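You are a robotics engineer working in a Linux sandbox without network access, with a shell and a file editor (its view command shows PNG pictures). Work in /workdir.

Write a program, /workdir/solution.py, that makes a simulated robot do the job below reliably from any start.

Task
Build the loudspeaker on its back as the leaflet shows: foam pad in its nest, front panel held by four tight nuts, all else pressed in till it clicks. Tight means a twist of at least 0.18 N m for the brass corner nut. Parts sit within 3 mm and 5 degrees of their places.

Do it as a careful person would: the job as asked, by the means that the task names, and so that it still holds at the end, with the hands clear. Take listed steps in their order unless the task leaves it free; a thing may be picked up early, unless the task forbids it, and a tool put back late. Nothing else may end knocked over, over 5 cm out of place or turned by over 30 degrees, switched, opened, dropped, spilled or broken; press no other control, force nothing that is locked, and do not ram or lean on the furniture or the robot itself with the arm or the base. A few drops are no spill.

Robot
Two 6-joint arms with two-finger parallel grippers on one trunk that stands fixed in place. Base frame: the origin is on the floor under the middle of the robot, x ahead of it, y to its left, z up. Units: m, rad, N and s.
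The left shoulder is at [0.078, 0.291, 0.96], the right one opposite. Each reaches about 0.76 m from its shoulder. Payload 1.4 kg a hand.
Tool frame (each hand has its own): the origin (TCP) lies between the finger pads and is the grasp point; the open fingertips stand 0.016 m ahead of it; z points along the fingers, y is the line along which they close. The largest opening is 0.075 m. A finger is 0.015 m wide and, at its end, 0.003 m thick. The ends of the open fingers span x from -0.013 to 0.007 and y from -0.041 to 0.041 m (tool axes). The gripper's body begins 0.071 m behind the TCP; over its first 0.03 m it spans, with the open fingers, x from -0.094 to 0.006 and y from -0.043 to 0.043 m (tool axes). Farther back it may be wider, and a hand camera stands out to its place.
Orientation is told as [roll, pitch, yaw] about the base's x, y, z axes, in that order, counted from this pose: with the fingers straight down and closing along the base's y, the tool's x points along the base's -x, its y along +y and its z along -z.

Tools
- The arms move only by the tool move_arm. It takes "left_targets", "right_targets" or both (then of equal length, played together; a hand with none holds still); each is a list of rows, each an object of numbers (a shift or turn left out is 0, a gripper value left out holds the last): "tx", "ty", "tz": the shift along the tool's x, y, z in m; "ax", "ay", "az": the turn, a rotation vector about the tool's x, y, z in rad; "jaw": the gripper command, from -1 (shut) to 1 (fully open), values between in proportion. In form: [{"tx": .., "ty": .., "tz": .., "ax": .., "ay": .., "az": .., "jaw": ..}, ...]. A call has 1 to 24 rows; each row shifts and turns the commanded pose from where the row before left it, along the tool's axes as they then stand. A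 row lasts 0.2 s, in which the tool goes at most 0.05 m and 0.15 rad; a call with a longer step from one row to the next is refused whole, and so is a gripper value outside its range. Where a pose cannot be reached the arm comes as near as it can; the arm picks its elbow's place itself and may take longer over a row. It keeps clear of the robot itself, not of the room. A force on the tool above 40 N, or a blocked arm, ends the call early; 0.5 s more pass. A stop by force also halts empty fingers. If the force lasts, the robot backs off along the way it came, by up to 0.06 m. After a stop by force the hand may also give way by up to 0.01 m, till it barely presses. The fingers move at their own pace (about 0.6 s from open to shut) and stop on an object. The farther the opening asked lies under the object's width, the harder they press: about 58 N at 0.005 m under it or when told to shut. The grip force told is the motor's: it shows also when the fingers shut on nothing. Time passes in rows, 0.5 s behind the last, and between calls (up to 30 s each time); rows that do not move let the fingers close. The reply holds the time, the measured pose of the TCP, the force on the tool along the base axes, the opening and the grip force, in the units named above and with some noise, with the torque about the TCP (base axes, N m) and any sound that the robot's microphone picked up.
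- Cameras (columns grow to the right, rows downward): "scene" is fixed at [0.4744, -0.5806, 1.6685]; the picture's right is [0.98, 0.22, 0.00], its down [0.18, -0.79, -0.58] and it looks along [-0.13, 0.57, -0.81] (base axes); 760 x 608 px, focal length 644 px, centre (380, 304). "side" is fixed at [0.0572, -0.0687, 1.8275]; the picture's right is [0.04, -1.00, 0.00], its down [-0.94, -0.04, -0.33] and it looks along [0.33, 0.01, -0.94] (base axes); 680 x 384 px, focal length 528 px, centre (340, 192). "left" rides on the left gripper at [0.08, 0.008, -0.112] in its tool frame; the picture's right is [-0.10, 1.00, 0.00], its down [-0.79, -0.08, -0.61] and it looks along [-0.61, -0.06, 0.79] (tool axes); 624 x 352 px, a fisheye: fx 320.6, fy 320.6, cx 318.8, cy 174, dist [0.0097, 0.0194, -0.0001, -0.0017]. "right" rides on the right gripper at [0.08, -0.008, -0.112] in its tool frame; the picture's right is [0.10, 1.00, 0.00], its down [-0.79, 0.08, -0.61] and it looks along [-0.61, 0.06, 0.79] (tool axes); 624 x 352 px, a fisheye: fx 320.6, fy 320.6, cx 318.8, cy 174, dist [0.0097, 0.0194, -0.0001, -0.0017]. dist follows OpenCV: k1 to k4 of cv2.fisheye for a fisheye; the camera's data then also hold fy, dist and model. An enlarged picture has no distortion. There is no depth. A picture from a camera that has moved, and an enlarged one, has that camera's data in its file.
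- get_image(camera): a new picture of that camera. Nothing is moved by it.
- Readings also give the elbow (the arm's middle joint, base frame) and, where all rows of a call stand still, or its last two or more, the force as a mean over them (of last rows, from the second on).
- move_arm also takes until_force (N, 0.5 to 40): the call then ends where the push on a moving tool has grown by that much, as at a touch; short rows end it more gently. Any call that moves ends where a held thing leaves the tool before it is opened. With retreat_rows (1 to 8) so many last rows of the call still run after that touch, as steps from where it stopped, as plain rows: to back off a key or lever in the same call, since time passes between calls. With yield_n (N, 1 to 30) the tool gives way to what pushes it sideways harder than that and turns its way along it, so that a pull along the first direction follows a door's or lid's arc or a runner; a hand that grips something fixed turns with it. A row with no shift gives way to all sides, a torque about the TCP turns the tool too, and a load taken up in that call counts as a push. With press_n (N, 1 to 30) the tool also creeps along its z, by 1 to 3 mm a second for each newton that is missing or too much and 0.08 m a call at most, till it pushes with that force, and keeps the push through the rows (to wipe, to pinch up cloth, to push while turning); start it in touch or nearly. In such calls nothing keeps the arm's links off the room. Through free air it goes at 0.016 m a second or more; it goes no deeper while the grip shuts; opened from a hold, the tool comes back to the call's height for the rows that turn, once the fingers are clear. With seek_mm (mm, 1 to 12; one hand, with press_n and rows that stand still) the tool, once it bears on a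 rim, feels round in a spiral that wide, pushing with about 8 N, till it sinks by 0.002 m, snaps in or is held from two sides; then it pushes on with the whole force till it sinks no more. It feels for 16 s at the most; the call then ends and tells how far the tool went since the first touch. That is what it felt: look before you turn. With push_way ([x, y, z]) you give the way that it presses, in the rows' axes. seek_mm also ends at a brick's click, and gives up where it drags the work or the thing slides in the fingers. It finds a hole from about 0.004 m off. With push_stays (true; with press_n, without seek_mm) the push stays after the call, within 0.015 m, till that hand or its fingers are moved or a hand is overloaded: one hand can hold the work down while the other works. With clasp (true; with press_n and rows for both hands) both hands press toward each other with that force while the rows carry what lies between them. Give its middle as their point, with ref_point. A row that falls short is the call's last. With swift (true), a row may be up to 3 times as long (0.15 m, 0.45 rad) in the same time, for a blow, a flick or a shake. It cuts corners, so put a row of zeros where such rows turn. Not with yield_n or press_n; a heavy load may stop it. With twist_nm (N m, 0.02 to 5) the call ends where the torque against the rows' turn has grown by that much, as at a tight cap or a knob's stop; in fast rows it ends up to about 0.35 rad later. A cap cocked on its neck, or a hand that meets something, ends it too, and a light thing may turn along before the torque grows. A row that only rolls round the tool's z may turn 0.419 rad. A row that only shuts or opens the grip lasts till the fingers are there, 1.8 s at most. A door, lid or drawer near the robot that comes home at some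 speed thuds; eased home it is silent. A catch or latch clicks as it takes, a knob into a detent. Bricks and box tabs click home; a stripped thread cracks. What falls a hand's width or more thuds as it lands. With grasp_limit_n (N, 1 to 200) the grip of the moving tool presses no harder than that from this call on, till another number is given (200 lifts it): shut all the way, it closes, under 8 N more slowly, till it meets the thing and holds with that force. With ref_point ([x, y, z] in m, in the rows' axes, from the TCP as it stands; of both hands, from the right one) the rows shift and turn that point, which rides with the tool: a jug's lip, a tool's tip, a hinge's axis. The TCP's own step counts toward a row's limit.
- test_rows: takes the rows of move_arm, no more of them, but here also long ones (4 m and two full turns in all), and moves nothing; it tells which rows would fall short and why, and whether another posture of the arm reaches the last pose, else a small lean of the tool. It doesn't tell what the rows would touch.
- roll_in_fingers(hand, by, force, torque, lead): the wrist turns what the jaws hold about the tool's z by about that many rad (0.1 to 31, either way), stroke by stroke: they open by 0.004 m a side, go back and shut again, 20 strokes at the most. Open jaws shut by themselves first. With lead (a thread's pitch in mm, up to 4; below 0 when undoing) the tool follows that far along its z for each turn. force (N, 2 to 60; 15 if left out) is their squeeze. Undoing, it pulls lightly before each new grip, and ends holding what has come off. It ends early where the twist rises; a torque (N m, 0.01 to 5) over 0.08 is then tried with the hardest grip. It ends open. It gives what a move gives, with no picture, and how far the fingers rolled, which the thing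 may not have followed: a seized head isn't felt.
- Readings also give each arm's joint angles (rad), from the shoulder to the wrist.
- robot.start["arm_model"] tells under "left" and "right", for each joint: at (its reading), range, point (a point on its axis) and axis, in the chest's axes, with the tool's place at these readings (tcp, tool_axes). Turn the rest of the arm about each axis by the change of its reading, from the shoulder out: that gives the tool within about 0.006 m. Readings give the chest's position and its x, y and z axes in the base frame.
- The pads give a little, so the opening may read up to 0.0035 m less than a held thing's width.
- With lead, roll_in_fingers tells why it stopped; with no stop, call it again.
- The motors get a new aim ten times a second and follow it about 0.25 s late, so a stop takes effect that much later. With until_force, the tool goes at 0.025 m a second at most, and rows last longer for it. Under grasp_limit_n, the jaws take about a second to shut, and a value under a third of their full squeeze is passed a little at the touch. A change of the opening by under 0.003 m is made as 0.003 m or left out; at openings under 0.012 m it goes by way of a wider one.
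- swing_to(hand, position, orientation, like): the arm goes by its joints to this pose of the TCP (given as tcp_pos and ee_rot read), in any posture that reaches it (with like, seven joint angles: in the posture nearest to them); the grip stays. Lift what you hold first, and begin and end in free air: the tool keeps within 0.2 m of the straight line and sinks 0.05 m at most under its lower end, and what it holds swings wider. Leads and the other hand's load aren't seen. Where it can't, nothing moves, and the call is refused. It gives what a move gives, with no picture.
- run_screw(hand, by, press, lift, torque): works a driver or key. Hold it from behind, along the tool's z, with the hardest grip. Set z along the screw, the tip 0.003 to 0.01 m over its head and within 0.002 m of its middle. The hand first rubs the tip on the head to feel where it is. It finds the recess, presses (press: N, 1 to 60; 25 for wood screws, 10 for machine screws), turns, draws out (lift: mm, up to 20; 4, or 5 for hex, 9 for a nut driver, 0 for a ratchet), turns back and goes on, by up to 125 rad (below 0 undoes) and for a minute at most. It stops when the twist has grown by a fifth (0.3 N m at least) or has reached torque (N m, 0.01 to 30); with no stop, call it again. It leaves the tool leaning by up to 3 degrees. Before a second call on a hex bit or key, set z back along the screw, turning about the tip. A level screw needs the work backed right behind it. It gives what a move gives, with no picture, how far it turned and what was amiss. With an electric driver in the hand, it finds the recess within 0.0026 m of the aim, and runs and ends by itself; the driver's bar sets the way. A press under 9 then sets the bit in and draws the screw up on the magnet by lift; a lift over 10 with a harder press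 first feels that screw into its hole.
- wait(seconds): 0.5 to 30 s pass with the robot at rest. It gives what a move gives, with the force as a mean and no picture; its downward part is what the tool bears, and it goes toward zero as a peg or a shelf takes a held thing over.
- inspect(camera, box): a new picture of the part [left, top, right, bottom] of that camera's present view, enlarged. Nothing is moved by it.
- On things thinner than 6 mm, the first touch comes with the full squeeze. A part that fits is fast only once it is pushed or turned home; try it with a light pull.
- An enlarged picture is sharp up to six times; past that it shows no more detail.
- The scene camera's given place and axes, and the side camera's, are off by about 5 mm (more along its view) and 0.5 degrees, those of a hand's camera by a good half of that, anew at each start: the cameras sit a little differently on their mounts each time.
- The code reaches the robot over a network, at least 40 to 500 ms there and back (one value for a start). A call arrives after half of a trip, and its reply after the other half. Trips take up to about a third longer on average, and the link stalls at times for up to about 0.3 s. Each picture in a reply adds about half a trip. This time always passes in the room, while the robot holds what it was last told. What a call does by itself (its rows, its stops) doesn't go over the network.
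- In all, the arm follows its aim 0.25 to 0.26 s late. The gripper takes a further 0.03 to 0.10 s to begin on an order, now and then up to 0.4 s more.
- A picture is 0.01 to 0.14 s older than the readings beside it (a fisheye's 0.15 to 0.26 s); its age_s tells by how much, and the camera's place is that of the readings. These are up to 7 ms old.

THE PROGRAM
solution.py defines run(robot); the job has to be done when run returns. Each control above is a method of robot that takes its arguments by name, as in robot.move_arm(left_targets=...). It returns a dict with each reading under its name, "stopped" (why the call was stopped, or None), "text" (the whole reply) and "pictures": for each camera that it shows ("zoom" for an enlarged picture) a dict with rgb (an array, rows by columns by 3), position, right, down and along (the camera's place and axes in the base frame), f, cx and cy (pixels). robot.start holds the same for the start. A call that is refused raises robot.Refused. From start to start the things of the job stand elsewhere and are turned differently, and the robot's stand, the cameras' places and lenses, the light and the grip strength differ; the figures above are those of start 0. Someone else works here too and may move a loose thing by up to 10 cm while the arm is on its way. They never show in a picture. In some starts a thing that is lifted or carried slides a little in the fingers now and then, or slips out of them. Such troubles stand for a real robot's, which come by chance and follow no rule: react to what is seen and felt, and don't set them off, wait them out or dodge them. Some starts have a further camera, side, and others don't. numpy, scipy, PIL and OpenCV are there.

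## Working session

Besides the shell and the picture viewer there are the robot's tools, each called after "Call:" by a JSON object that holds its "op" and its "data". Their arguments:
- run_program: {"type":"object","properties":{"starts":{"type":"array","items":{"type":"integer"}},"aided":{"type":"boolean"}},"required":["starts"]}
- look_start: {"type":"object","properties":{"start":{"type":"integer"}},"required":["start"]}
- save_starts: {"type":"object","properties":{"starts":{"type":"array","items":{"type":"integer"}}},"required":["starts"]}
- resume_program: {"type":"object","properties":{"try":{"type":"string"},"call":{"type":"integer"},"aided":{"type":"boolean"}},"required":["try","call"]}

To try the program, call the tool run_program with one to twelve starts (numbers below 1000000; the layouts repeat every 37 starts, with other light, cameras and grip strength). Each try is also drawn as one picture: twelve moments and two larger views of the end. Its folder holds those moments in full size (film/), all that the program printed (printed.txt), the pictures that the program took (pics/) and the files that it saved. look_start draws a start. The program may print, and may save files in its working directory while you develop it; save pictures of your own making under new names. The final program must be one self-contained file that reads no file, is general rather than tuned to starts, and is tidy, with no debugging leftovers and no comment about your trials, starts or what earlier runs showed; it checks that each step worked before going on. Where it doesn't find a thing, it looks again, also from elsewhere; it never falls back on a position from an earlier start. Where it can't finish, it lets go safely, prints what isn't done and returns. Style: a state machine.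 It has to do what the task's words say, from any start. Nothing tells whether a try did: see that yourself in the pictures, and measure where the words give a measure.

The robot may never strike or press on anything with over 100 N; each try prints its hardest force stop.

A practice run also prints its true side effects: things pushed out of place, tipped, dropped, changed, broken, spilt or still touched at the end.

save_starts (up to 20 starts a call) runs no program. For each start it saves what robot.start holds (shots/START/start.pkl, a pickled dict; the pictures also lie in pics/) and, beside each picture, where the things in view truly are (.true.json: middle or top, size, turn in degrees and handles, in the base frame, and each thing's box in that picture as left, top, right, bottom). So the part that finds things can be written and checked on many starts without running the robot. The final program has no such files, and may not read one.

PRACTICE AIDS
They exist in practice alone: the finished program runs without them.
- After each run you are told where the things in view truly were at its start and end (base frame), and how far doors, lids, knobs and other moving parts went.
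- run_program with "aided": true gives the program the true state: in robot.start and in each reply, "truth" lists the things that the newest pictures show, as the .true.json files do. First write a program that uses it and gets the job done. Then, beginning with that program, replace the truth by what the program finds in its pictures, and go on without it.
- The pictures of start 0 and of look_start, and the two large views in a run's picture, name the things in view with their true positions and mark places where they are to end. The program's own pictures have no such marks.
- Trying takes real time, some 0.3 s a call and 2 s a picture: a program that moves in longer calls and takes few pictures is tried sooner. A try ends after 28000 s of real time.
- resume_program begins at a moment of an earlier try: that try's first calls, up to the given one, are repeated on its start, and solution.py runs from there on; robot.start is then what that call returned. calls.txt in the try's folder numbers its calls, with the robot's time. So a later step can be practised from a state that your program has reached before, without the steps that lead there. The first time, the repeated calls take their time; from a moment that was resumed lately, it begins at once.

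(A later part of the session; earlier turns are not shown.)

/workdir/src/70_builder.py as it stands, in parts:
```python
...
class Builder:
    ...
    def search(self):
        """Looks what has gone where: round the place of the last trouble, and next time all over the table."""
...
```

```bash
cd /workdir; cat runs/044_start20/log.txt | cut -c1-330; cat runs/044_start23/log.txt | cut -c1-200
```

```text
SURVEY crossover c0 t0 u0 r0
   board 0.83 (array([423.73,  -8.58, 763.73]), np.float64(0.07878711674525357))
   cal left True [-5.8 -8.6 -13.5 -77.5 -29.6 32.1]
   cal left True [2.3 2.3 2.3 0.3 1.7 0.3]
   cal left True [0.5 -1.0 -0.2 2.1 10.7 5.6]
   cal left True [-0.9 -0.3 1.2 1.3 -0.8 -3.9]
   cal left True [1.0 -1.0 -0.2 -2.4 2.3 0.4]
   cal left True [0.7 -0.9 -0.1 1.3 -2.4 2.9]
   cal left True [-1.8 1.3 0.3 2.9 0.7 1.8]
   cal left True [-0.8 -1.0 1.0 7.0 4.0 -2.9]
   cal left True [0.8 -0.8 0.1 -3.5 -0.4 0.8]
   cal left True [0.2 -0.4 0.1 -0.4 1.2 0.3]
   fingers left True [1.8 0.5 -6.3 3.0 -0.6 -1.6]
   TROUBLE Trouble('the right camera does not make out the cabinet')
RECOVER crossover c26 t43 u3 r42
crossover: the right camera does not make out the cabinet
   jaw 87 -> 74.9
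SURVEY crossover c30 t50 u3 r46
   TROUBLE OutOfReach("a pose is out of the arm's reach")
RECOVER crossover c30 t50 u3 r46
crossover: a pose is out of the arm's reach
   jaw 87 -> 74.9
SURVEY crossover c34 t56 u3 r49
   TROUBLE OutOfReach("a pose is out of the arm's reach")
RECOVER crossover c34 t56 u3 r49
crossover: a pose is out of the arm's reach
   jaw 87 -> 74.9
SURVEY crossover c38 t62 u3 r53
   TROUBLE OutOfReach("a pose is out of the arm's reach")
RECOVER crossover c38 t62 u3 r53
crossover: a pose is out of the arm's reach
   jaw 87 -> 74.9
SURVEY crossover c42 t68 u3 r56
Not done: crossover, capacitor, foam, panel, nut, nut, nut, nut, tube, tube, tweeter, woofer, ring (a pose is out of the arm's reach)
SURVEY crossover c0 t0 u0 r0
   board 0.80 (array([431.7 , -51.81, 763.71]), np.float64(0.34983516813293997))
   cal left True [-1.6 -3.7 -11.6 -90.7 -74.9 -35.6]
   cal left True [0.9 3.1 -0.1 2.4 5.5 -1.8]
   cal left True [0.2 -1.6 0.9 -1.9 -3.0 -0.7]
   cal left True [0.1 -0.6 0.0 -1.8 4.6 5.3]
   cal left True [0.3 -1.2 0.9 1.3 -4.1 1.6]
   cal left True [-0.8 -0.7 0.5 9.0 12.5 5.1]
   cal left True [0.0 -0.7 1.4 8.3 -8.4 -2.2]
   cal left True [-0.9 -1.7 0.2 -5.4 2.8 -0.8]
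   cal left True [-0.2 0.3 0.1 1.2 -0.4 -0.9]
   fingers left True [0.4 0.9 -3.2 -3.4 1.0 2.2]
   TROUBLE Trouble('the right camera does not make out the cabinet')
RECOVER crossover c24 t34 u3 r33
crossover: the right camera does not make out the cabinet
   jaw 87 -> 75.0
SURVEY crossover c28 t39 u3 r36
   TROUBLE OutOfReach("a pose is out of the arm's reach")
RECOVER crossover c28 t39 u3 r36
crossover: a pose is out of the arm's reach
   jaw 87 -> 75.0
SURVEY crossover c32 t45 u3 r39
   TROUBLE OutOfReach("a pose is out of the arm's reach")
RECOVER crossover c32 t45 u3 r39
crossover: a pose is out of the arm's reach
   jaw 87 -> 75.0
SURVEY crossover c36 t50 u3 r42
   TROUBLE OutOfReach("a pose is out of the arm's reach")
RECOVER crossover c36 t50 u3 r42
crossover: a pose is out of the arm's reach
   jaw 87 -> 75.0
SURVEY crossover c40 t55 u3 r46
Not done: crossover, capacitor, foam, panel, nut, nut, nut, nut, tube, tube, tweeter, woofer, ring (a pose is out of the arm's reach)
```

```bash
cd /workdir && cat dev/sl; grep -n "TROUBLE\|^SEARCH" runs/044_start15/log.txt | cut -c1-150 | head; grep -n "TROUBLE\|^SEARCH" runs/044_start26/log.txt | cut -c1-170 | head -40
```

```text
#!/usr/bin/env python3
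"""short log: sl RUN_START from_line to_line"""
import sys,re
L=open('/workdir/runs/%s/log.txt'%sys.argv[1]).read().split('\n')[int(sys.argv[2])-1:int(sys.argv[3])]; out=''
for l in L:
    l=l.strip(); w=l.split(); b=re.findall(r'\[([^\]]*)\]',l)
    if not w or re.search(r'stops so far: \d+$',l) or w[0] in('stock','haul','cal') or w[0].endswith(':'): continue
    m=re.match(r'^([A-Z_]+) (\w*) ?c(\d+) t(\d+)',l)
    if m: out+='\n%s c%s '%(m[1],m[3])
    elif w[0]=='rub': out+='r(%s|%s) '%(b[1],w[-1])
    elif w[0]=='cabinet' and b: out+='cab%s(%s) '%(w[1][1:4],b[0])
    elif w[0]=='push': out+='p%s(%s) '%(w[1],b[0])
    elif w[0]=='see': out+='see %s%s %s t%s e(%s) %s%s '%(w[2],w[3],w[4][1:],w[w.index('tilt')+1],b[1] if len(b)>1 else '',' '.join(x for x in w if re.match(r't\d',x)),w[-1])
    elif w[0]=='held': out+='held%s e(%s) %s%s '%(w[1][1:],b[1] if len(b)>1 else '',w[-2],w[-1])
    elif w[0]=='!': pass
    else: out+=l[:130]+' '
print(out)
92:   TROUBLE Stopped('stopped in row 19 (left hand): the held thing left the tool; the commanded pose is now the measured one')
96:SEARCH capacitor c145 t260 u56 r425
354:   TROUBLE Lost('the nut is not on its stud')
361:SEARCH nut c499 t906 u72 r1253
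367:SEARCH nut c517 t932 u74 r1279
373:SEARCH nut c538 t967 u76 r1309
379:SEARCH nut c596 t1051 u80 r1387
385:SEARCH nut c617 t1086 u82 r1417
603:SEARCH nut c885 t1645 u93 r2178
609:SEARCH nut c941 t1726 u97 r2256
74:   TROUBLE Stopped('stopped in row 5 (left hand): the held thing left the tool; the commanded pose is now the measured one')
122:   TROUBLE Stopped('stopped in row 7 (left hand): the force on the tool passed its limit at 44 N (the readings are from after the stop); the commanded pose is now the
133:SEARCH capacitor c200 t355 u58 r516
354:   TROUBLE Stopped('stopped in row 7 (right hand): the held thing left the tool; the commanded pose is now the measured one')
358:SEARCH nut c504 t895 u71 r1218
793:   TROUBLE Stopped('stopped in row 5 (right hand): the held thing left the tool; the commanded pose is now the measured one')
800:SEARCH tweeter c1048 t1919 u84 r2639
842:   TROUBLE Trouble('the tweeter does not go in')
869:   TROUBLE Trouble('the tweeter does not go in')
896:   TROUBLE Trouble('the tweeter does not go in')
1072:   TROUBLE OutOfReach("something is in the hand's way")
1278:   TROUBLE OutOfReach("something is in the hand's way")
1287:   TROUBLE OutOfReach("something is in the hand's way")
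1320:   TROUBLE Trouble('the tweeter does not go in')
1438:SEARCH tweeter c1941 t3227 u111 r4708
1441:SEARCH tweeter c1954 t3245 u113 r4734
1444:SEARCH tweeter c2001 t3305 u119 r4820
1447:SEARCH tweeter c2047 t3367 u125 r4906
1450:SEARCH tweeter c2093 t3430 u131 r4994
```

```bash
cd /workdir/dev && ./sl 044_start15 305 392 | cut -c1-1500; sed -n 603,615p ../runs/044_start15/log.txt | cut -c1-250
```

```text
plan nut left 3.3 final 45/-5/0 75/-5/0 G [-0.1 0.0 19.0] open [44.5 44.5] 
PICK c435 see l45/-5/-0 .45 t1 e(2.3 1.3 -0.5) t0#76 trim 44/-4/0 [-1.2 -2.7 0.8] -> [0.5 -0.3 -0.7] 2 calls jaw 0 -> 21.8 see l44/-4/0 .36 t1 e(5.8 1.7 0.6) t0#77 
INSERT c448 held.44 e(-1.1 4.3 -0.4) t1#78 cab.58(1.2 -1.8 2.1) cab.60(-0.2 0.0 2.1) stud 0.59/20 [0.6 -0.6 -0.0] held.46 e(-0.5 4.7 0.6) t1#81 cab.64(-0.5 0.3 1.3) peck 74/-4/-0 [-2.7 -3.2 9.7] lag [2.4 39.5 -15.1 21.5 14.8 2.6] cab.68(-2.1 -1.2 0.5) landed 0.58 off [-0.83 -2.17 -0.8] tilt 0.2 Fz 2.4 #84 peck 74/-3/-0 [-2.4 -0.1 9.8] lag [3.3 35.0 -7.2 10.0 13.8 2.1] cab.67(0.1 0.6 0.5) landed 0.62 off [-1.37 0.93 -0.8] tilt 0.7 Fz 3.1 #86 peck 74/-3/-1 [0.9 -1.9 9.6] lag [2.9 36.5 -10.3 23.6 12.6 2.8] cab.68(-0.2 -0.1 0.8) landed 0.61 off [2.35 -0.68 -1.2] tilt 0.8 Fz 2.2 #88 peck 74/-3/-0 [-2.8 -0.3 9.1] lag [2.6 39.1 -16.6 20.5 11.6 1.1] cab.68(-0.3 0.5 0.3) landed 0.61 off [-1.35 0.66 -1.3] tilt 0.4 Fz 3.6 #90 peck 74/-3/-0 [-3.0 -0.0 8.8] lag [3.0 40.7 -20.2 19.0 12.4 1.5] cab.67(-0.3 0.3 0.2) landed 0.58 off [-1.47 0.93 -1.5] tilt 0.2 Fz 2.2 #92 peck 74/-3/-1 [0.1 -2.1 9.0] lag [2.3 39.5 -17.3 25.5 12.7 2.0] cab.68(-0.4 -0.6 0.7) landed 0.55 off [1.51 -0.60 -1.8] tilt 0.7 Fz 1.7 #94 peck 74/-3/-0 [-3.5 -1.7 8.7] lag [0.8 38.5 -17.2 17.7 14.3 2.0] cab.66(0.2 1.1 0.6) landed 0.58 off [-2.55 -0.53 -2.0] tilt 0.1 Fz 1.2 #96 peck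 74/-3/-1 [0.1 -2.2 8.4] lag [0.8 39.3 -19.6 28.7 15.6 2.8] cab.67(-0.6 0.4 0.6) landed 0.57 off [1.70 -0.99 -2.2] tilt 0.8 Fz 1.2 #98 peck 74/-3/-1 [-3.2 -0.6 7.9] lag [1.0 44.4 -30.7 28.8 14.5 1.4] cab.67(-0.3 0.5 0.6) landed 0.58 off [-1.56 0.48 -2.9] tilt 0.3 Fz 1.8 #100 jaw 44 -> 44.9 
STANCE c477 cab.64(3.5 2.6 1.4) nut 0.01 height -99.0 err [58.2 41.9 -100.0] y-5 t66 at [158.0 96.0 9.5] #102 cab.65(-0.1 1.0 2.3) nut 0.06 height -99.0 err [58.2 41.4 -100.0] y-5 t66 at [158.0 96.0 9.5] #104 cab.62(0.1 0.4 1.9) nut 0.03 height -99.0 err [57.8 41.0 -100.0] y-5 t66 at [158.0 96.0 9.5] #106 TROUBLE Lost('the nut is not on its stud') 
RECOVER c490 jaw 62 -> 61.9 
LOOK c494 see l-149/-10/0 .17 t0 e(57.8 41.0 -100.0) t66#107 see l-61/18/0 .21 t0 e(57.8 41.0 -100.0) t66#108 
SEARCH c499 search nut 8 0.47[-27.4 -287.3 11.2] 0.41[-73.9 170.7 13.6] 0.31[-148.3 157.6 8.5] 
LOOK c510 see r-105/-10/0 .12 t38 e(-78.2 -13.9 -5.7) t0#109 see r-15/8/0 .24 t38 e(-78.2 -13.9 -5.7) t0#110 
SEARCH c517 search nut 8 0.36[-31.3 -282.0 9.0] 0.28[32.2 170.8 11.3] 
LOOK c530 see l75/-10/-0 .11 t38 e(124.4 -74.5 -1.8) t66#111 see l-135/-0/-0 .19 t38 e(124.4 -74.5 -1.8) t66#112 
SEARCH c538 search nut 26 0.34[91.8 162.1 9.4] 0.33[-29.4 -283.3 8.8] 0.13[156.2 91.3 -4.9] 
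LOOK c587 see l90/-10/-1 .20 t47 e(64.8 -65.3 0.1) t66#113 see l-135/-1/0 .12 t47 e(64.8 -65.3 0.1) t66#114 
SEARCH c596 search nut 8 0.44[-27.3 -287.0 11.3] 0.38[-22.4 -204.7 9.6] 0.34[-26.4 32.0 103.5] 
LOOK c609 see r120/-1/0 .39 t45 e(-80.9 -41.5 -4.1) t0#115 see r-90/-1/-0 .31 t45 e(-80.9 -41.5 -4.1) t0#116 
SEARCH c617 search nut 8 0.33[-31.3 -280.1 8.6] 
LOOK c629 see r-90/-10/-0 .68 t0 e(1.6 -2.1 -0.1) t0#117 
PLAN c632 plan nut right 3.7 final 90/30/-0 45/30/0 G [-4.3 0.0 20.4] open [44.5 44.5] 
PICK c632 
SEARCH nut c885 t1645 u93 r2178
   search nut 26 0.37[-86.7 129.6 13.2] 0.36[89.3 163.9 12.3] 0.33[-30.7 -283.5 8.5]
   stock cpu 2
LOOK nut c933 t1704 u97 r2240
   see nut l 60/-10/0 0.16 moved [0.0 0.0 0.0] 0.0deg tilt 54 err [-14.4 -72.3 86.3] y-119 t0 #182
   see nut r 121/8/0 0.10 moved [0.0 0.0 0.0] 0.0deg tilt 54 err [-14.4 -72.3 86.3] y-119 t0 #183
SEARCH nut c941 t1726 u97 r2256
   search nut 8 0.40[-27.1 -287.1 11.3]
   stock cpu 1
SEARCH nut c955 t1748 u99 r2279
   search nut 26 0.32[-30.1 -283.3 8.7]
   stock cpu 2
SEARCH nut c1007 t1819 u103 r2355
```

```bash
cd /workdir/dev && cat pk; cat > pk2.py <<'E'
import re,glob,sys,numpy as np
seqs=[]
for f in sorted(sum((glob.glob('/workdir/runs/%s_*/log.txt'%r) for r in sys.argv[2:]),[])):
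    cur=None
    for l in open(f):
        m=re.match(r'^([A-Z_]+) (\w*)',l)
        if m:
            cur=None
            if m[1]=='INSERT' and m[2]==sys.argv[1]: cur=[]; seqs.append((f.split('/')[3],cur))
        elif cur is not None and 'landed' in l: cur.append([float(x) for x in re.search(r'off \[(.*?)\]',l)[1].split()])
n=[len(s) for _,s in seqs if s]; print('count',np.bincount(n),'mean %.1f'%np.mean(n))
print('final',sorted(s[-1][2] for _,s in seqs if s))
print('jump',sorted(round(s[-1][2]-s[-2][2],1) for _,s in seqs if len(s)>1))
print('lateral at final',sorted(round(float(np.hypot(*s[-1][:2])),1) for _,s in seqs if s))
print('first nonfinal',sorted(s[0][2] for _,s in seqs if len(s)>1))
print('nonfinal jumps',np.percentile([b[2]-a[2] for _,s in seqs for a,b in zip(s[:-2],s[1:-1])],[0,1,5,50,95,100]))
E
python3 pk2.py nut 043 044;python3 pk2.py capacitor 043 044;python3 pk2.py tube 043 044
```

```text
#!/usr/bin/env python3
"""pecks: pk RUN [kind]"""
import sys,re,glob
for d in sorted(glob.glob('/workdir/runs/%s_start*'%sys.argv[1])):
    for m in re.finditer(r'^INSERT (\w+) c(\d+) t(\d+).*\n((?: .*\n)*)',open(d+'/log.txt').read(),re.M):
        if 'peck' in m[4] and (len(sys.argv)<3 or m[1] in sys.argv[2:]):
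            print(d.split('start')[1],m[1][:3],'c'+m[2],re.search(r'peck (\S+)',m[4])[1],' '.join('%s(%.1f %.1f %s)'%(a[1:],float(b),float(c),e) for a,b,c,e in re.findall(r'landed (\S+) off \[(\S+) (\S+) (\S+)\]',m[4])),'rubs',m[4].count('rub'),'click'*('snap' in m[4]),*re.findall(r'TROUBLE (.*)',m[4]))
count [ 0 42 11  6  1  0  1  0  0  1] mean 1.6
final [-6.3, -6.3, -6.2, -6.2, -6.2, -6.1, -6.1, -6.0, -6.0, -6.0, -5.9, -5.9, -5.8, -5.7, -5.7, -5.7, -5.7, -5.6, -5.6, -5.6, -5.4, -5.4, -5.3, -5.2, -5.2, -5.2, -5.1, -5.1, -5.1, -5.1, -5.1, -5.0, -5.0, -4.9, -4.9, -4.9, -4.9, -4.8, -4.7, -4.7, -4.7, -4.7, -4.6, -4.6, -4.6, -4.5, -4.5, -4.4, -4.4, -4.2, -4.1, -4.1, -4.0, -4.0, -4.0, -3.9, -3.8, -3.8, -3.8, -3.2, -2.9, -2.9]
jump [-5.5, -5.3, -5.3, -5.2, -5.2, -5.1, -5.1, -5.0, -4.9, -4.9, -4.8, -4.8, -4.7, -4.7, -4.6, -4.0, -3.2, -2.6, -2.5, -0.7]
lateral at final [0.8, 1.0, 1.3, 1.3, 1.4, 1.6, 1.6, 1.6, 1.7, 1.8, 1.8, 2.2, 2.3, 2.4, 2.5, 2.5, 2.6, 2.6, 2.6, 2.8, 2.8, 2.8, 2.8, 2.8, 2.9, 2.9, 2.9, 3.1, 3.2, 3.4, 3.5, 3.5, 3.5, 3.6, 3.6, 3.7, 3.8, 3.8, 3.9, 3.9, 4.0, 4.1, 4.2, 4.2, 4.3, 4.5, 4.8, 7.4, 7.8, 8.2, 8.4, 8.8, 8.8, 8.8, 9.0, 9.2, 9.2, 9.7, 9.9, 10.8, 11.1, 11.4]
first nonfinal [-1.6, -1.6, -1.3, -1.2, -0.8, -0.7, -0.6, -0.6, -0.5, -0.1, 0.1, 0.1, 0.2, 0.2, 0.3, 0.5, 0.7, 0.7, 0.9, 1.3]
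nonfinal jumps [-0.9   -0.864 -0.72  -0.2    0.1    1.   ]
count [ 0 10  4  1  0  1] mean 1.6
final [-6.7, -5.8, -5.7, -5.5, -5.4, -5.3, -5.0, -5.0, -5.0, -4.9, -4.9, -4.8, -4.6, -4.6, -4.1, -4.0]
jump [-4.7, -4.4, -3.9, -3.7, -3.5, -3.3]
lateral at final [3.3, 3.7, 4.7, 4.8, 5.1, 5.4, 5.5, 5.6, 5.8, 6.0, 6.1, 6.2, 6.5, 6.5, 6.6, 7.0]
first nonfinal [-2.1, -2.0, -1.3, -1.1, -0.9, -0.8]
nonfinal jumps [-1.8   -1.743 -1.515  0.6    1.525  1.6  ]
count [ 0 21  7  0  0  0  0  0  0  0  0  0  0  0  1] mean 1.7
final [-9.3, -8.9, -8.7, -8.3, -8.2, -7.9, -7.6, -7.6, -7.5, -7.2, -7.1, -7.0, -7.0, -6.9, -6.5, -6.3, -6.2, -6.0, -5.6, -5.1, -4.9, -4.5, -4.4, -4.1, -4.0, -3.8, -3.2, -3.0, -1.9]
jump [-6.7, -6.3, -6.1, -5.5, -4.9, -4.2, -3.5, 0.0]
lateral at final [0.6, 0.8, 0.9, 1.0, 1.1, 1.2, 1.3, 1.4, 1.4, 1.5, 1.6, 2.0, 2.0, 2.2, 2.2, 3.2, 3.4, 4.0, 5.5, 5.7, 7.3, 7.5, 8.6, 9.1, 10.9, 11.4, 11.9, 13.8, 13.9]
first nonfinal [-1.5, -1.4, -0.6, -0.2, 0.1, 0.1, 0.2, 0.5]
nonfinal jumps [-0.7   -0.656 -0.48  -0.2    0.335  0.5  ]
```

```bash
cd /workdir && wc -l src/* && cat solution.py && ls dev runs | head -100
```

```text
   134 src/10_math.py
   310 src/20_vision.py
   148 src/30_models.py
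   453 src/40_arm.py
   241 src/50_scene.py
   230 src/55_find.py
   264 src/60_plan.py
   250 src/65_bench.py
   521 src/70_builder.py
     4 src/90_main.py
  2555 total
import sys; sys.path.insert(0,'/workdir/dev')
import harness
def run(robot): harness.main(robot,limit=22,stop=lambda b,s:harness.G.time>3800)
dev:
__pycache__
ba.py
ba2.py
base.py
bs.py
c1.py
c2.py
c3.py
c4.py
cal1.py
cal2.py
collect.py
d24.py
e1.py
e2.py
e3.py
e4.py
e5.py
e60.py
e61.py
e62.py
ed.py
ev.py
exp.py
f1.py
fb.py
fd.py
fe.py
fk.py
fs.py
fs.sh
geo1.py
geo2.py
geo3.py
geo4.py
geo5.py
geo6.py
harness.py
ins.py
jobs.txt
lg
lib.py
m1.py
mont.py
mv.py
names.py
nut1.py
pg.py
pk
pk2.py
poses.pkl
r1.py
r2.py
reach.py
sc
sl
ss.py
st.py
stiff.py
sv.py
sv2.py
sv3.py
sv4.py
sv5.py
sv6.py
sv7.py
sw.py
t1.py
t10.py
t11.py
t12.py
t13.py
t14.py
t15.py
t16.py
t17.py
t18.py
t2.py
t3.py
t4.py
t5.py
t50.py
t51.py
t52.py
t6.py
t7.py
t8.py
t9.py
tu.py
vis.py
vis0.py

runs:
002_start0
003_start0
004_start0
005_start0
006_start0
007_start0
```

```bash
cd /workdir && cat src/65_bench*
```

```text
# ---------------------------------------------------------------- getting about and looking

PARKED = np.array([0.22, 0.52, 1.03])
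# Where the left hand looks over the board from: mm from the board's middle, then heading, lean and bank in degrees.
OUTLOOKS = [(-60, 60, 200, -20, 5, 0), (0, 20, 150, 0, 25, 0), (-20, -40, 160, 10, 20, 10), (-130, 90, 140, 0, 10, 0),
            (10, 120, 150, -50, 30, 10), (-70, 170, 170, -60, 0, 0), (-70, 200, 160, -120, -12, 0),
            (-20, 270, 150, -75, 15, -15), (-110, 290, 190, 10, -10, 0), (-60, 400, 170, 20, -10, 0)]
SEARCH_ORDER = ("panel", "woofer", "ring", "foam", "crossover", "tweeter", "tube", "capacitor", "nut")
SEEN = 0.3


class Bench:
    """Both arms, and what they know of the table."""

    def __init__(self, robot):
        self.link, self.kinds = Link(robot), make_kinds()
        self.arms = [Arm(self.link, side) for side in ("left", "right")]
        self.fixed = {name: self.fixed_view(picture) for name, picture in robot.start["pictures"].items()
                      if name not in ("left", "right")}
        self.scene, self.reviewed, self.arm, self.goal, self.mirages = None, None, self.arms[0], np.eye(4), []

    def go(self, arm, T, opening=None):
        """Takes a hand, with what it holds, to a pose by a free way."""
        self.arm, self.goal, goal = arm, T, arm.joints(T)
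        if arm.calibration.rough_joints(T)[1] < 0:
            raise OutOfReach("a pose is out of the arm's reach")
        points = hand_points(max(arm.opening, opening or 0))
        if arm.held:
            points = np.vstack([points, moved(arm.H, arm.held.kind.skin)])
        up, across, down = route(arm, self.scene.relief(arm.held), goal, points) if self.scene else ([], [goal], [])
        if up:
            arm.follow(up, rest=0)
        if arm.adrift:
            arm.anchor()
        arm.follow(across, rest=0 if down else 2, opening=opening)
        if down:
            arm.follow(down)

    def park(self, *arms):
        for arm in arms:
            place = PARKED * [1, arm.sign, 1]
            T = pose(leaning(np.arctan2(*(place - arm.chain.base)[1::-1]), 5 * DEG), place)
            if np.abs(arm.joints(T) - arm.q).max() > 0.15:
                self.go(arm, T)

    def travel(self, arm, T, opening=None):
        self.park(*(other for other in self.arms if other is not arm))
        self.go(arm, T, opening)

    def fixed_view(self, picture):
        view = View(picture)
        view.cover([hull for arm in self.arms for hull in arm.hulls()] + [hull for hull, _ in trunk_shape().hulls()])
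        return view

    def find_board(self):
        """Finds the board with the fixed cameras or, failing that, with those of the hands."""
        self.scene = None
        self.park(*self.arms)
        views = [self.fixed_view(self.link("get_image", camera=name)["pictures"][name]) for name in self.fixed]
        score, board = find_board(views + list(self.fixed.values()), self.kinds, 0.007)
        for arm in self.arms:
            if score < 0.6:
                self.travel(arm, pose(leaning(-0.3 * arm.sign, 0), (0.38, 0.1 * arm.sign, 1.04)))
                score, board = max((score, board), find_board([arm.look("wide")], self.kinds, 0.05), key=lambda x: x[0])
        if score < 0.4:
            raise Trouble("the work board is not to be seen")
        self.scene, self.reviewed = Scene(self.kinds, board), board

    def outlooks(self, arm):
        """Takes a hand over its half of the board, and yields a picture from each place."""
        relief = self.scene.relief()
        changes = grid((0, -30, 30, -60, 60), (0, 10, -10, 20), (0, 30))
        for x, y, z, heading, lean, bank in OUTLOOKS:
            places = (np.array([x, y * arm.sign, z]) + changes * [1, 0, 1]) * MM
            poses = self.scene.board @ pose(leaning(heading * arm.sign * DEG, (lean + changes[:, 1]) * DEG,
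                                                    bank * arm.sign * DEG), places)
            cost = awkwardness(arm, relief, poses, MAX_OPENING, 0.02) + np.abs(changes) @ (0.03, 0.1, 0.03)
            if np.isfinite(cost.min()):
                try:
                    self.travel(arm, poses[cost.argmin()], MAX_OPENING)
                except OutOfReach:
                    arm.barred.append(self.goal)
                else:
                    yield arm.look("wide")

    def calibrate(self):
        """Learns where each hand truly is by the board and the cabinet, and returns the pictures taken for it."""
        views, landmarks = [], self.scene.parts()
        for arm in self.arms:
            arm.calibration, arm.grip_frame, arm.finger_doubt = Calibration(arm.chain), np.eye(4), 6.0
            taken = [(view, arm.learn_from(view, landmarks)) for view in self.outlooks(arm)]
            if sum(good for _, good in taken) < 4:
                raise Trouble(f"the {arm.side} camera does not make out the cabinet")
            arm.find_fingers([view for view, _ in taken[:5]])
            views += [view for view, _ in taken]
        return views

    def find_trunk(self, views):
        """Finds the robot's own shelf in the views; the shoulders tell its place only within a centimetre."""
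        T = shift(np.mean([arm.calibration.base_shift for arm in self.arms], 0))
        twists = spreads(np.diag([0.007, 0.003, 0.001]), [0.006 * Z])
        found = fit(views, [(trunk_shape(), T)], T[:3, 3], twists, self.scene.parts())
        self.scene.trunk = trunk_shape(), found.move @ T if found.score > SEEN else T

    def tiles(self):
        """Enlarged pictures of the table from those fixed cameras that show the cabinet."""
        self.park(*self.arms)
        views, board = [], self.scene.board
        for name, whole in self.fixed.items():
            tiles = []
            for y in (-0.28, 0, 0.28):
                pixels = whole.project(moved(board, [0, y, 0]) + 0.21 * around(16))
                box = np.clip([pixels.min(0), pixels.max(0)], 0, whole.free.shape[::-1]).round().astype(int)
                if np.diff(box, axis=0).min() > 40:
                    tiles.append(self.fixed_view(self.link("inspect", camera=name, box=box.ravel().tolist())["pictures"]["zoom"]))
            found = fit(tiles, self.scene.parts(), board[:3, 3], spreads(np.eye(3) * 0.01, np.eye(3) * 0.01))
            for tile in tiles if found.score > 0.5 else ():
                tile.T, tile.blurred = inv(found.move) @ tile.T, {}
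                views.append(tile)
        return views

    def views_round(self, point):
        """Pictures of the surroundings of a point from above, one from each side."""
        views = []
        for side in (Y, -Y):
            with suppress(NoWay):
                arm, T = viewpoint(self.scene, self.arms, point, 2.0, unit(Z + 0.4 * side))
                self.travel(arm, T, MAX_OPENING)
                views.append(arm.look("wide", at=point))
        return views

    def has_gone(self, thing, views):
        """Whether the views show the place of a part without the part."""
        others = self.scene.parts(thing)
        chosen = best_views(views, self.scene.under(thing.middle, thing.kind), others, 3)
        return bool(chosen) and refine(chosen, thing.kind, thing.T, others, 0.002).score < 0.4

    def take_stock(self, views, wanted):
        """Looks for those of the wanted parts that the scene lacks, or that have gone from their places."""
        scene = self.scene
        gone = [thing for thing in scene.things if not thing.seated and self.has_gone(thing, views)]
        scene.things = [thing for thing in scene.things if thing not in gone]
        for name in SEARCH_ORDER:
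            kind, missing = self.kinds[name], wanted.count(name) - len(scene.loose(name))
            if missing > 0:
                found = [sighting for sighting in search(views, scene, kind, missing, scene.things) if not any(
                    other is kind and np.linalg.norm(moved(sighting.T, kind.middle) - place) < 0.01
                    for other, place in self.mirages)]
                known = [thing for thing in gone if thing.kind is kind]
                for T, _ in distinct(kind, found + [Sighting(thing.T, 0.4) for thing in known])[:missing]:
                    scene.add(next((thing for thing in known if thing.T is T), Thing(kind, T)))

    def face(self, thing, facing=None):
        """Brings a camera close to a part, and returns that arm."""
        arm, T = viewpoint(self.scene, self.arms, thing.middle, np.clip(thing.kind.size / 0.045, 1, 1.5), facing)
        self.travel(arm, T, MAX_OPENING)
        return arm

    def examine(self, thing, facing=None):
        """Finds the pose of a loose part from close by; tells whether the part is there."""
        scene, kind = self.scene, thing.kind
        try:
            view, others = self.face(thing, facing).look(kind.zoom, at=thing.middle), scene.parts(thing)
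        except NoWay:
            return False
        found = refine([view], kind, thing.T, others, 0.003)
        if found.score < 0.6 or thing is not scene.panel:
            spot = scene.under(thing.middle, kind)
            heights = scene.relief(thing).height(spot + grid(*[np.linspace(-1, 1, 9) * (kind.size + 0.004)] * 2))
            tilts = (False,) if np.abs(heights - spot[2]).max() < 0.002 else (False, True)
            anew = locate([view], scene, kind, spot, others, tilts=tilts)
            found = anew if anew.score > found.score - 0.03 else found
        return self.note(thing, found, view)

    def note(self, thing, found, view):
        """Takes over a sighting of a part, if it is credible."""
        kind, others, blue = thing.kind, self.scene.parts(thing), thing.kind.name == "capacitor"
        if (found.score <= SEEN or self.scene.in_wood(moved(found.T, kind.middle), kind)
                or blue and not shows_blue(view, kind, found.T, others)):
            return False
        thing.update(found.T)
        if blue:
            thing.up += silver_end(view, thing, others)
        return True

    def sight_resting(self, arm, thing, lift=0.0005, tilt=0.008, perhaps=None):
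        """Corrects the pose of a part from where the hand is, also trying another pose; tells whether the part is there."""
        view, guesses = arm.look(thing.kind.zoom, at=thing.middle), [thing] + [Thing(thing.kind, perhaps)] * (perhaps is not None)
        found = [track(view, guess, self.scene.parts(thing), guess.middle, np.diag([0.001, 0.001, lift]),
                       np.diag([tilt, tilt, min(0.0012 / thing.kind.reach, 0.05)])) for guess in guesses]
        return self.note(thing, max(found, key=lambda sighting: sighting.score), view)

    def sight_held(self, arm):
        """Corrects the pose of the part in the fingers, where it may have slid."""
        thing, T = arm.held, arm.T
        thing.T = T @ arm.H
        if thing.kind.soft:
            return
        shifts = np.array([0.0003 * unit(np.cross(Z, T[:3, 1])), 0.0005 * T[:3, 1], 0.001 * Z])
        found = track(arm.look(thing.kind.zoom, at=thing.middle), thing, self.scene.parts(thing), T[:3, 3], shifts,
                      (T[:3, :3] * [0.01, 0.03, 0.01]).T)
        if found.score > 0.2:
            thing.update(found.T)
            arm.H = inv(T) @ thing.T

    def sight_stud(self, arm, seat):
        """The seat of a nut, moved to where its stud stands in the panel's wider hole."""
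        view = arm.look("normal", at=moved(self.scene.cabinet.T, seat[:3, 3]))
        T = self.sight_cabinet(arm, moved(self.scene.cabinet.T, seat[:3, 3]), view)
        found = fit([view], [(stud_shape(), T @ seat)], moved(T, seat[:3, 3]), spreads(np.eye(3)[:2] * 0.0007), [arm.held.part])
        return inv(T) @ found.move @ T @ seat if found.score > 0.35 else seat

    def sight_landing(self, arm, place):
        """How far from a place in the cabinet the held part has come down, and whether it was made out.

        One picture tells the height roughly and, if the part has come down at the place's height, the rest exactly.
        """
        thing, point = arm.held, moved(self.scene.cabinet.T, place)
        thing.T, view = arm.T @ arm.H, arm.look("normal", at=point)
        point, sight = moved(self.sight_cabinet(arm, point, view), place), thing.middle - view.eye
        height = thing.T[2, 3] - point[2]
        T = shift(-sight * height * sight[2] / (sight[2] ** 2 + (2 * thing.kind.size) ** 2)) @ thing.T
        found = refine([view], thing.kind, T, self.scene.parts(thing), 0.001, 1e-5, 0.02)
        return np.r_[((found.T if found.score > 0.2 else T)[:3, 3] - point)[:2], height], found.score > 0.25

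    def review_cabinet(self):
        """Looks at the cabinet from an easy posture if it seems to have moved, for a stretched arm misjudges its place."""
        if np.linalg.norm((self.scene.cabinet.T - self.reviewed)[:3, 3]) > 0.006:
            point = moved(self.scene.cabinet.T, np.array([-60, 0, RIM]) * MM)
            arm, T = viewpoint(self.scene, self.arms, point, 1.5)
            self.travel(arm, T, MAX_OPENING)
            self.reviewed = self.sight_cabinet(arm, point, arm.look("wide", at=point), 0.025)

    def sight_cabinet(self, arm, point, view=None, spread=0.01):
        """Finds the cabinet anew round a point of it, and returns its pose as this arm sees it."""
        scene, view = self.scene, view or arm.look("wide" if arm.held is self.scene.panel else "normal", at=point)
        parts, others = [thing.part for thing in scene.assembly], scene.parts(*scene.assembly)
        found = fit([view], parts, point, spreads(np.diag([0.002, 0.002, 0.001]), np.diag([0.004, 0.004, 0.01])), others)
        if found.score < 0.55:
            twists = spreads(np.diag([spread, spread, 0.002]), np.diag([0.005, 0.005, 5 * spread]))
            wider = fit_hard([view], parts, point, twists, others, 0.55, round(spread / MM))
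            found = wider if wider.score > found.score + 0.05 else found
        if found.score < 0.35:
            self.reviewed = np.eye(4)
            raise Trouble("the cabinet is not where it was")
        T = found.move @ scene.cabinet.T
        scene.move_assembly(T)
        return T
```

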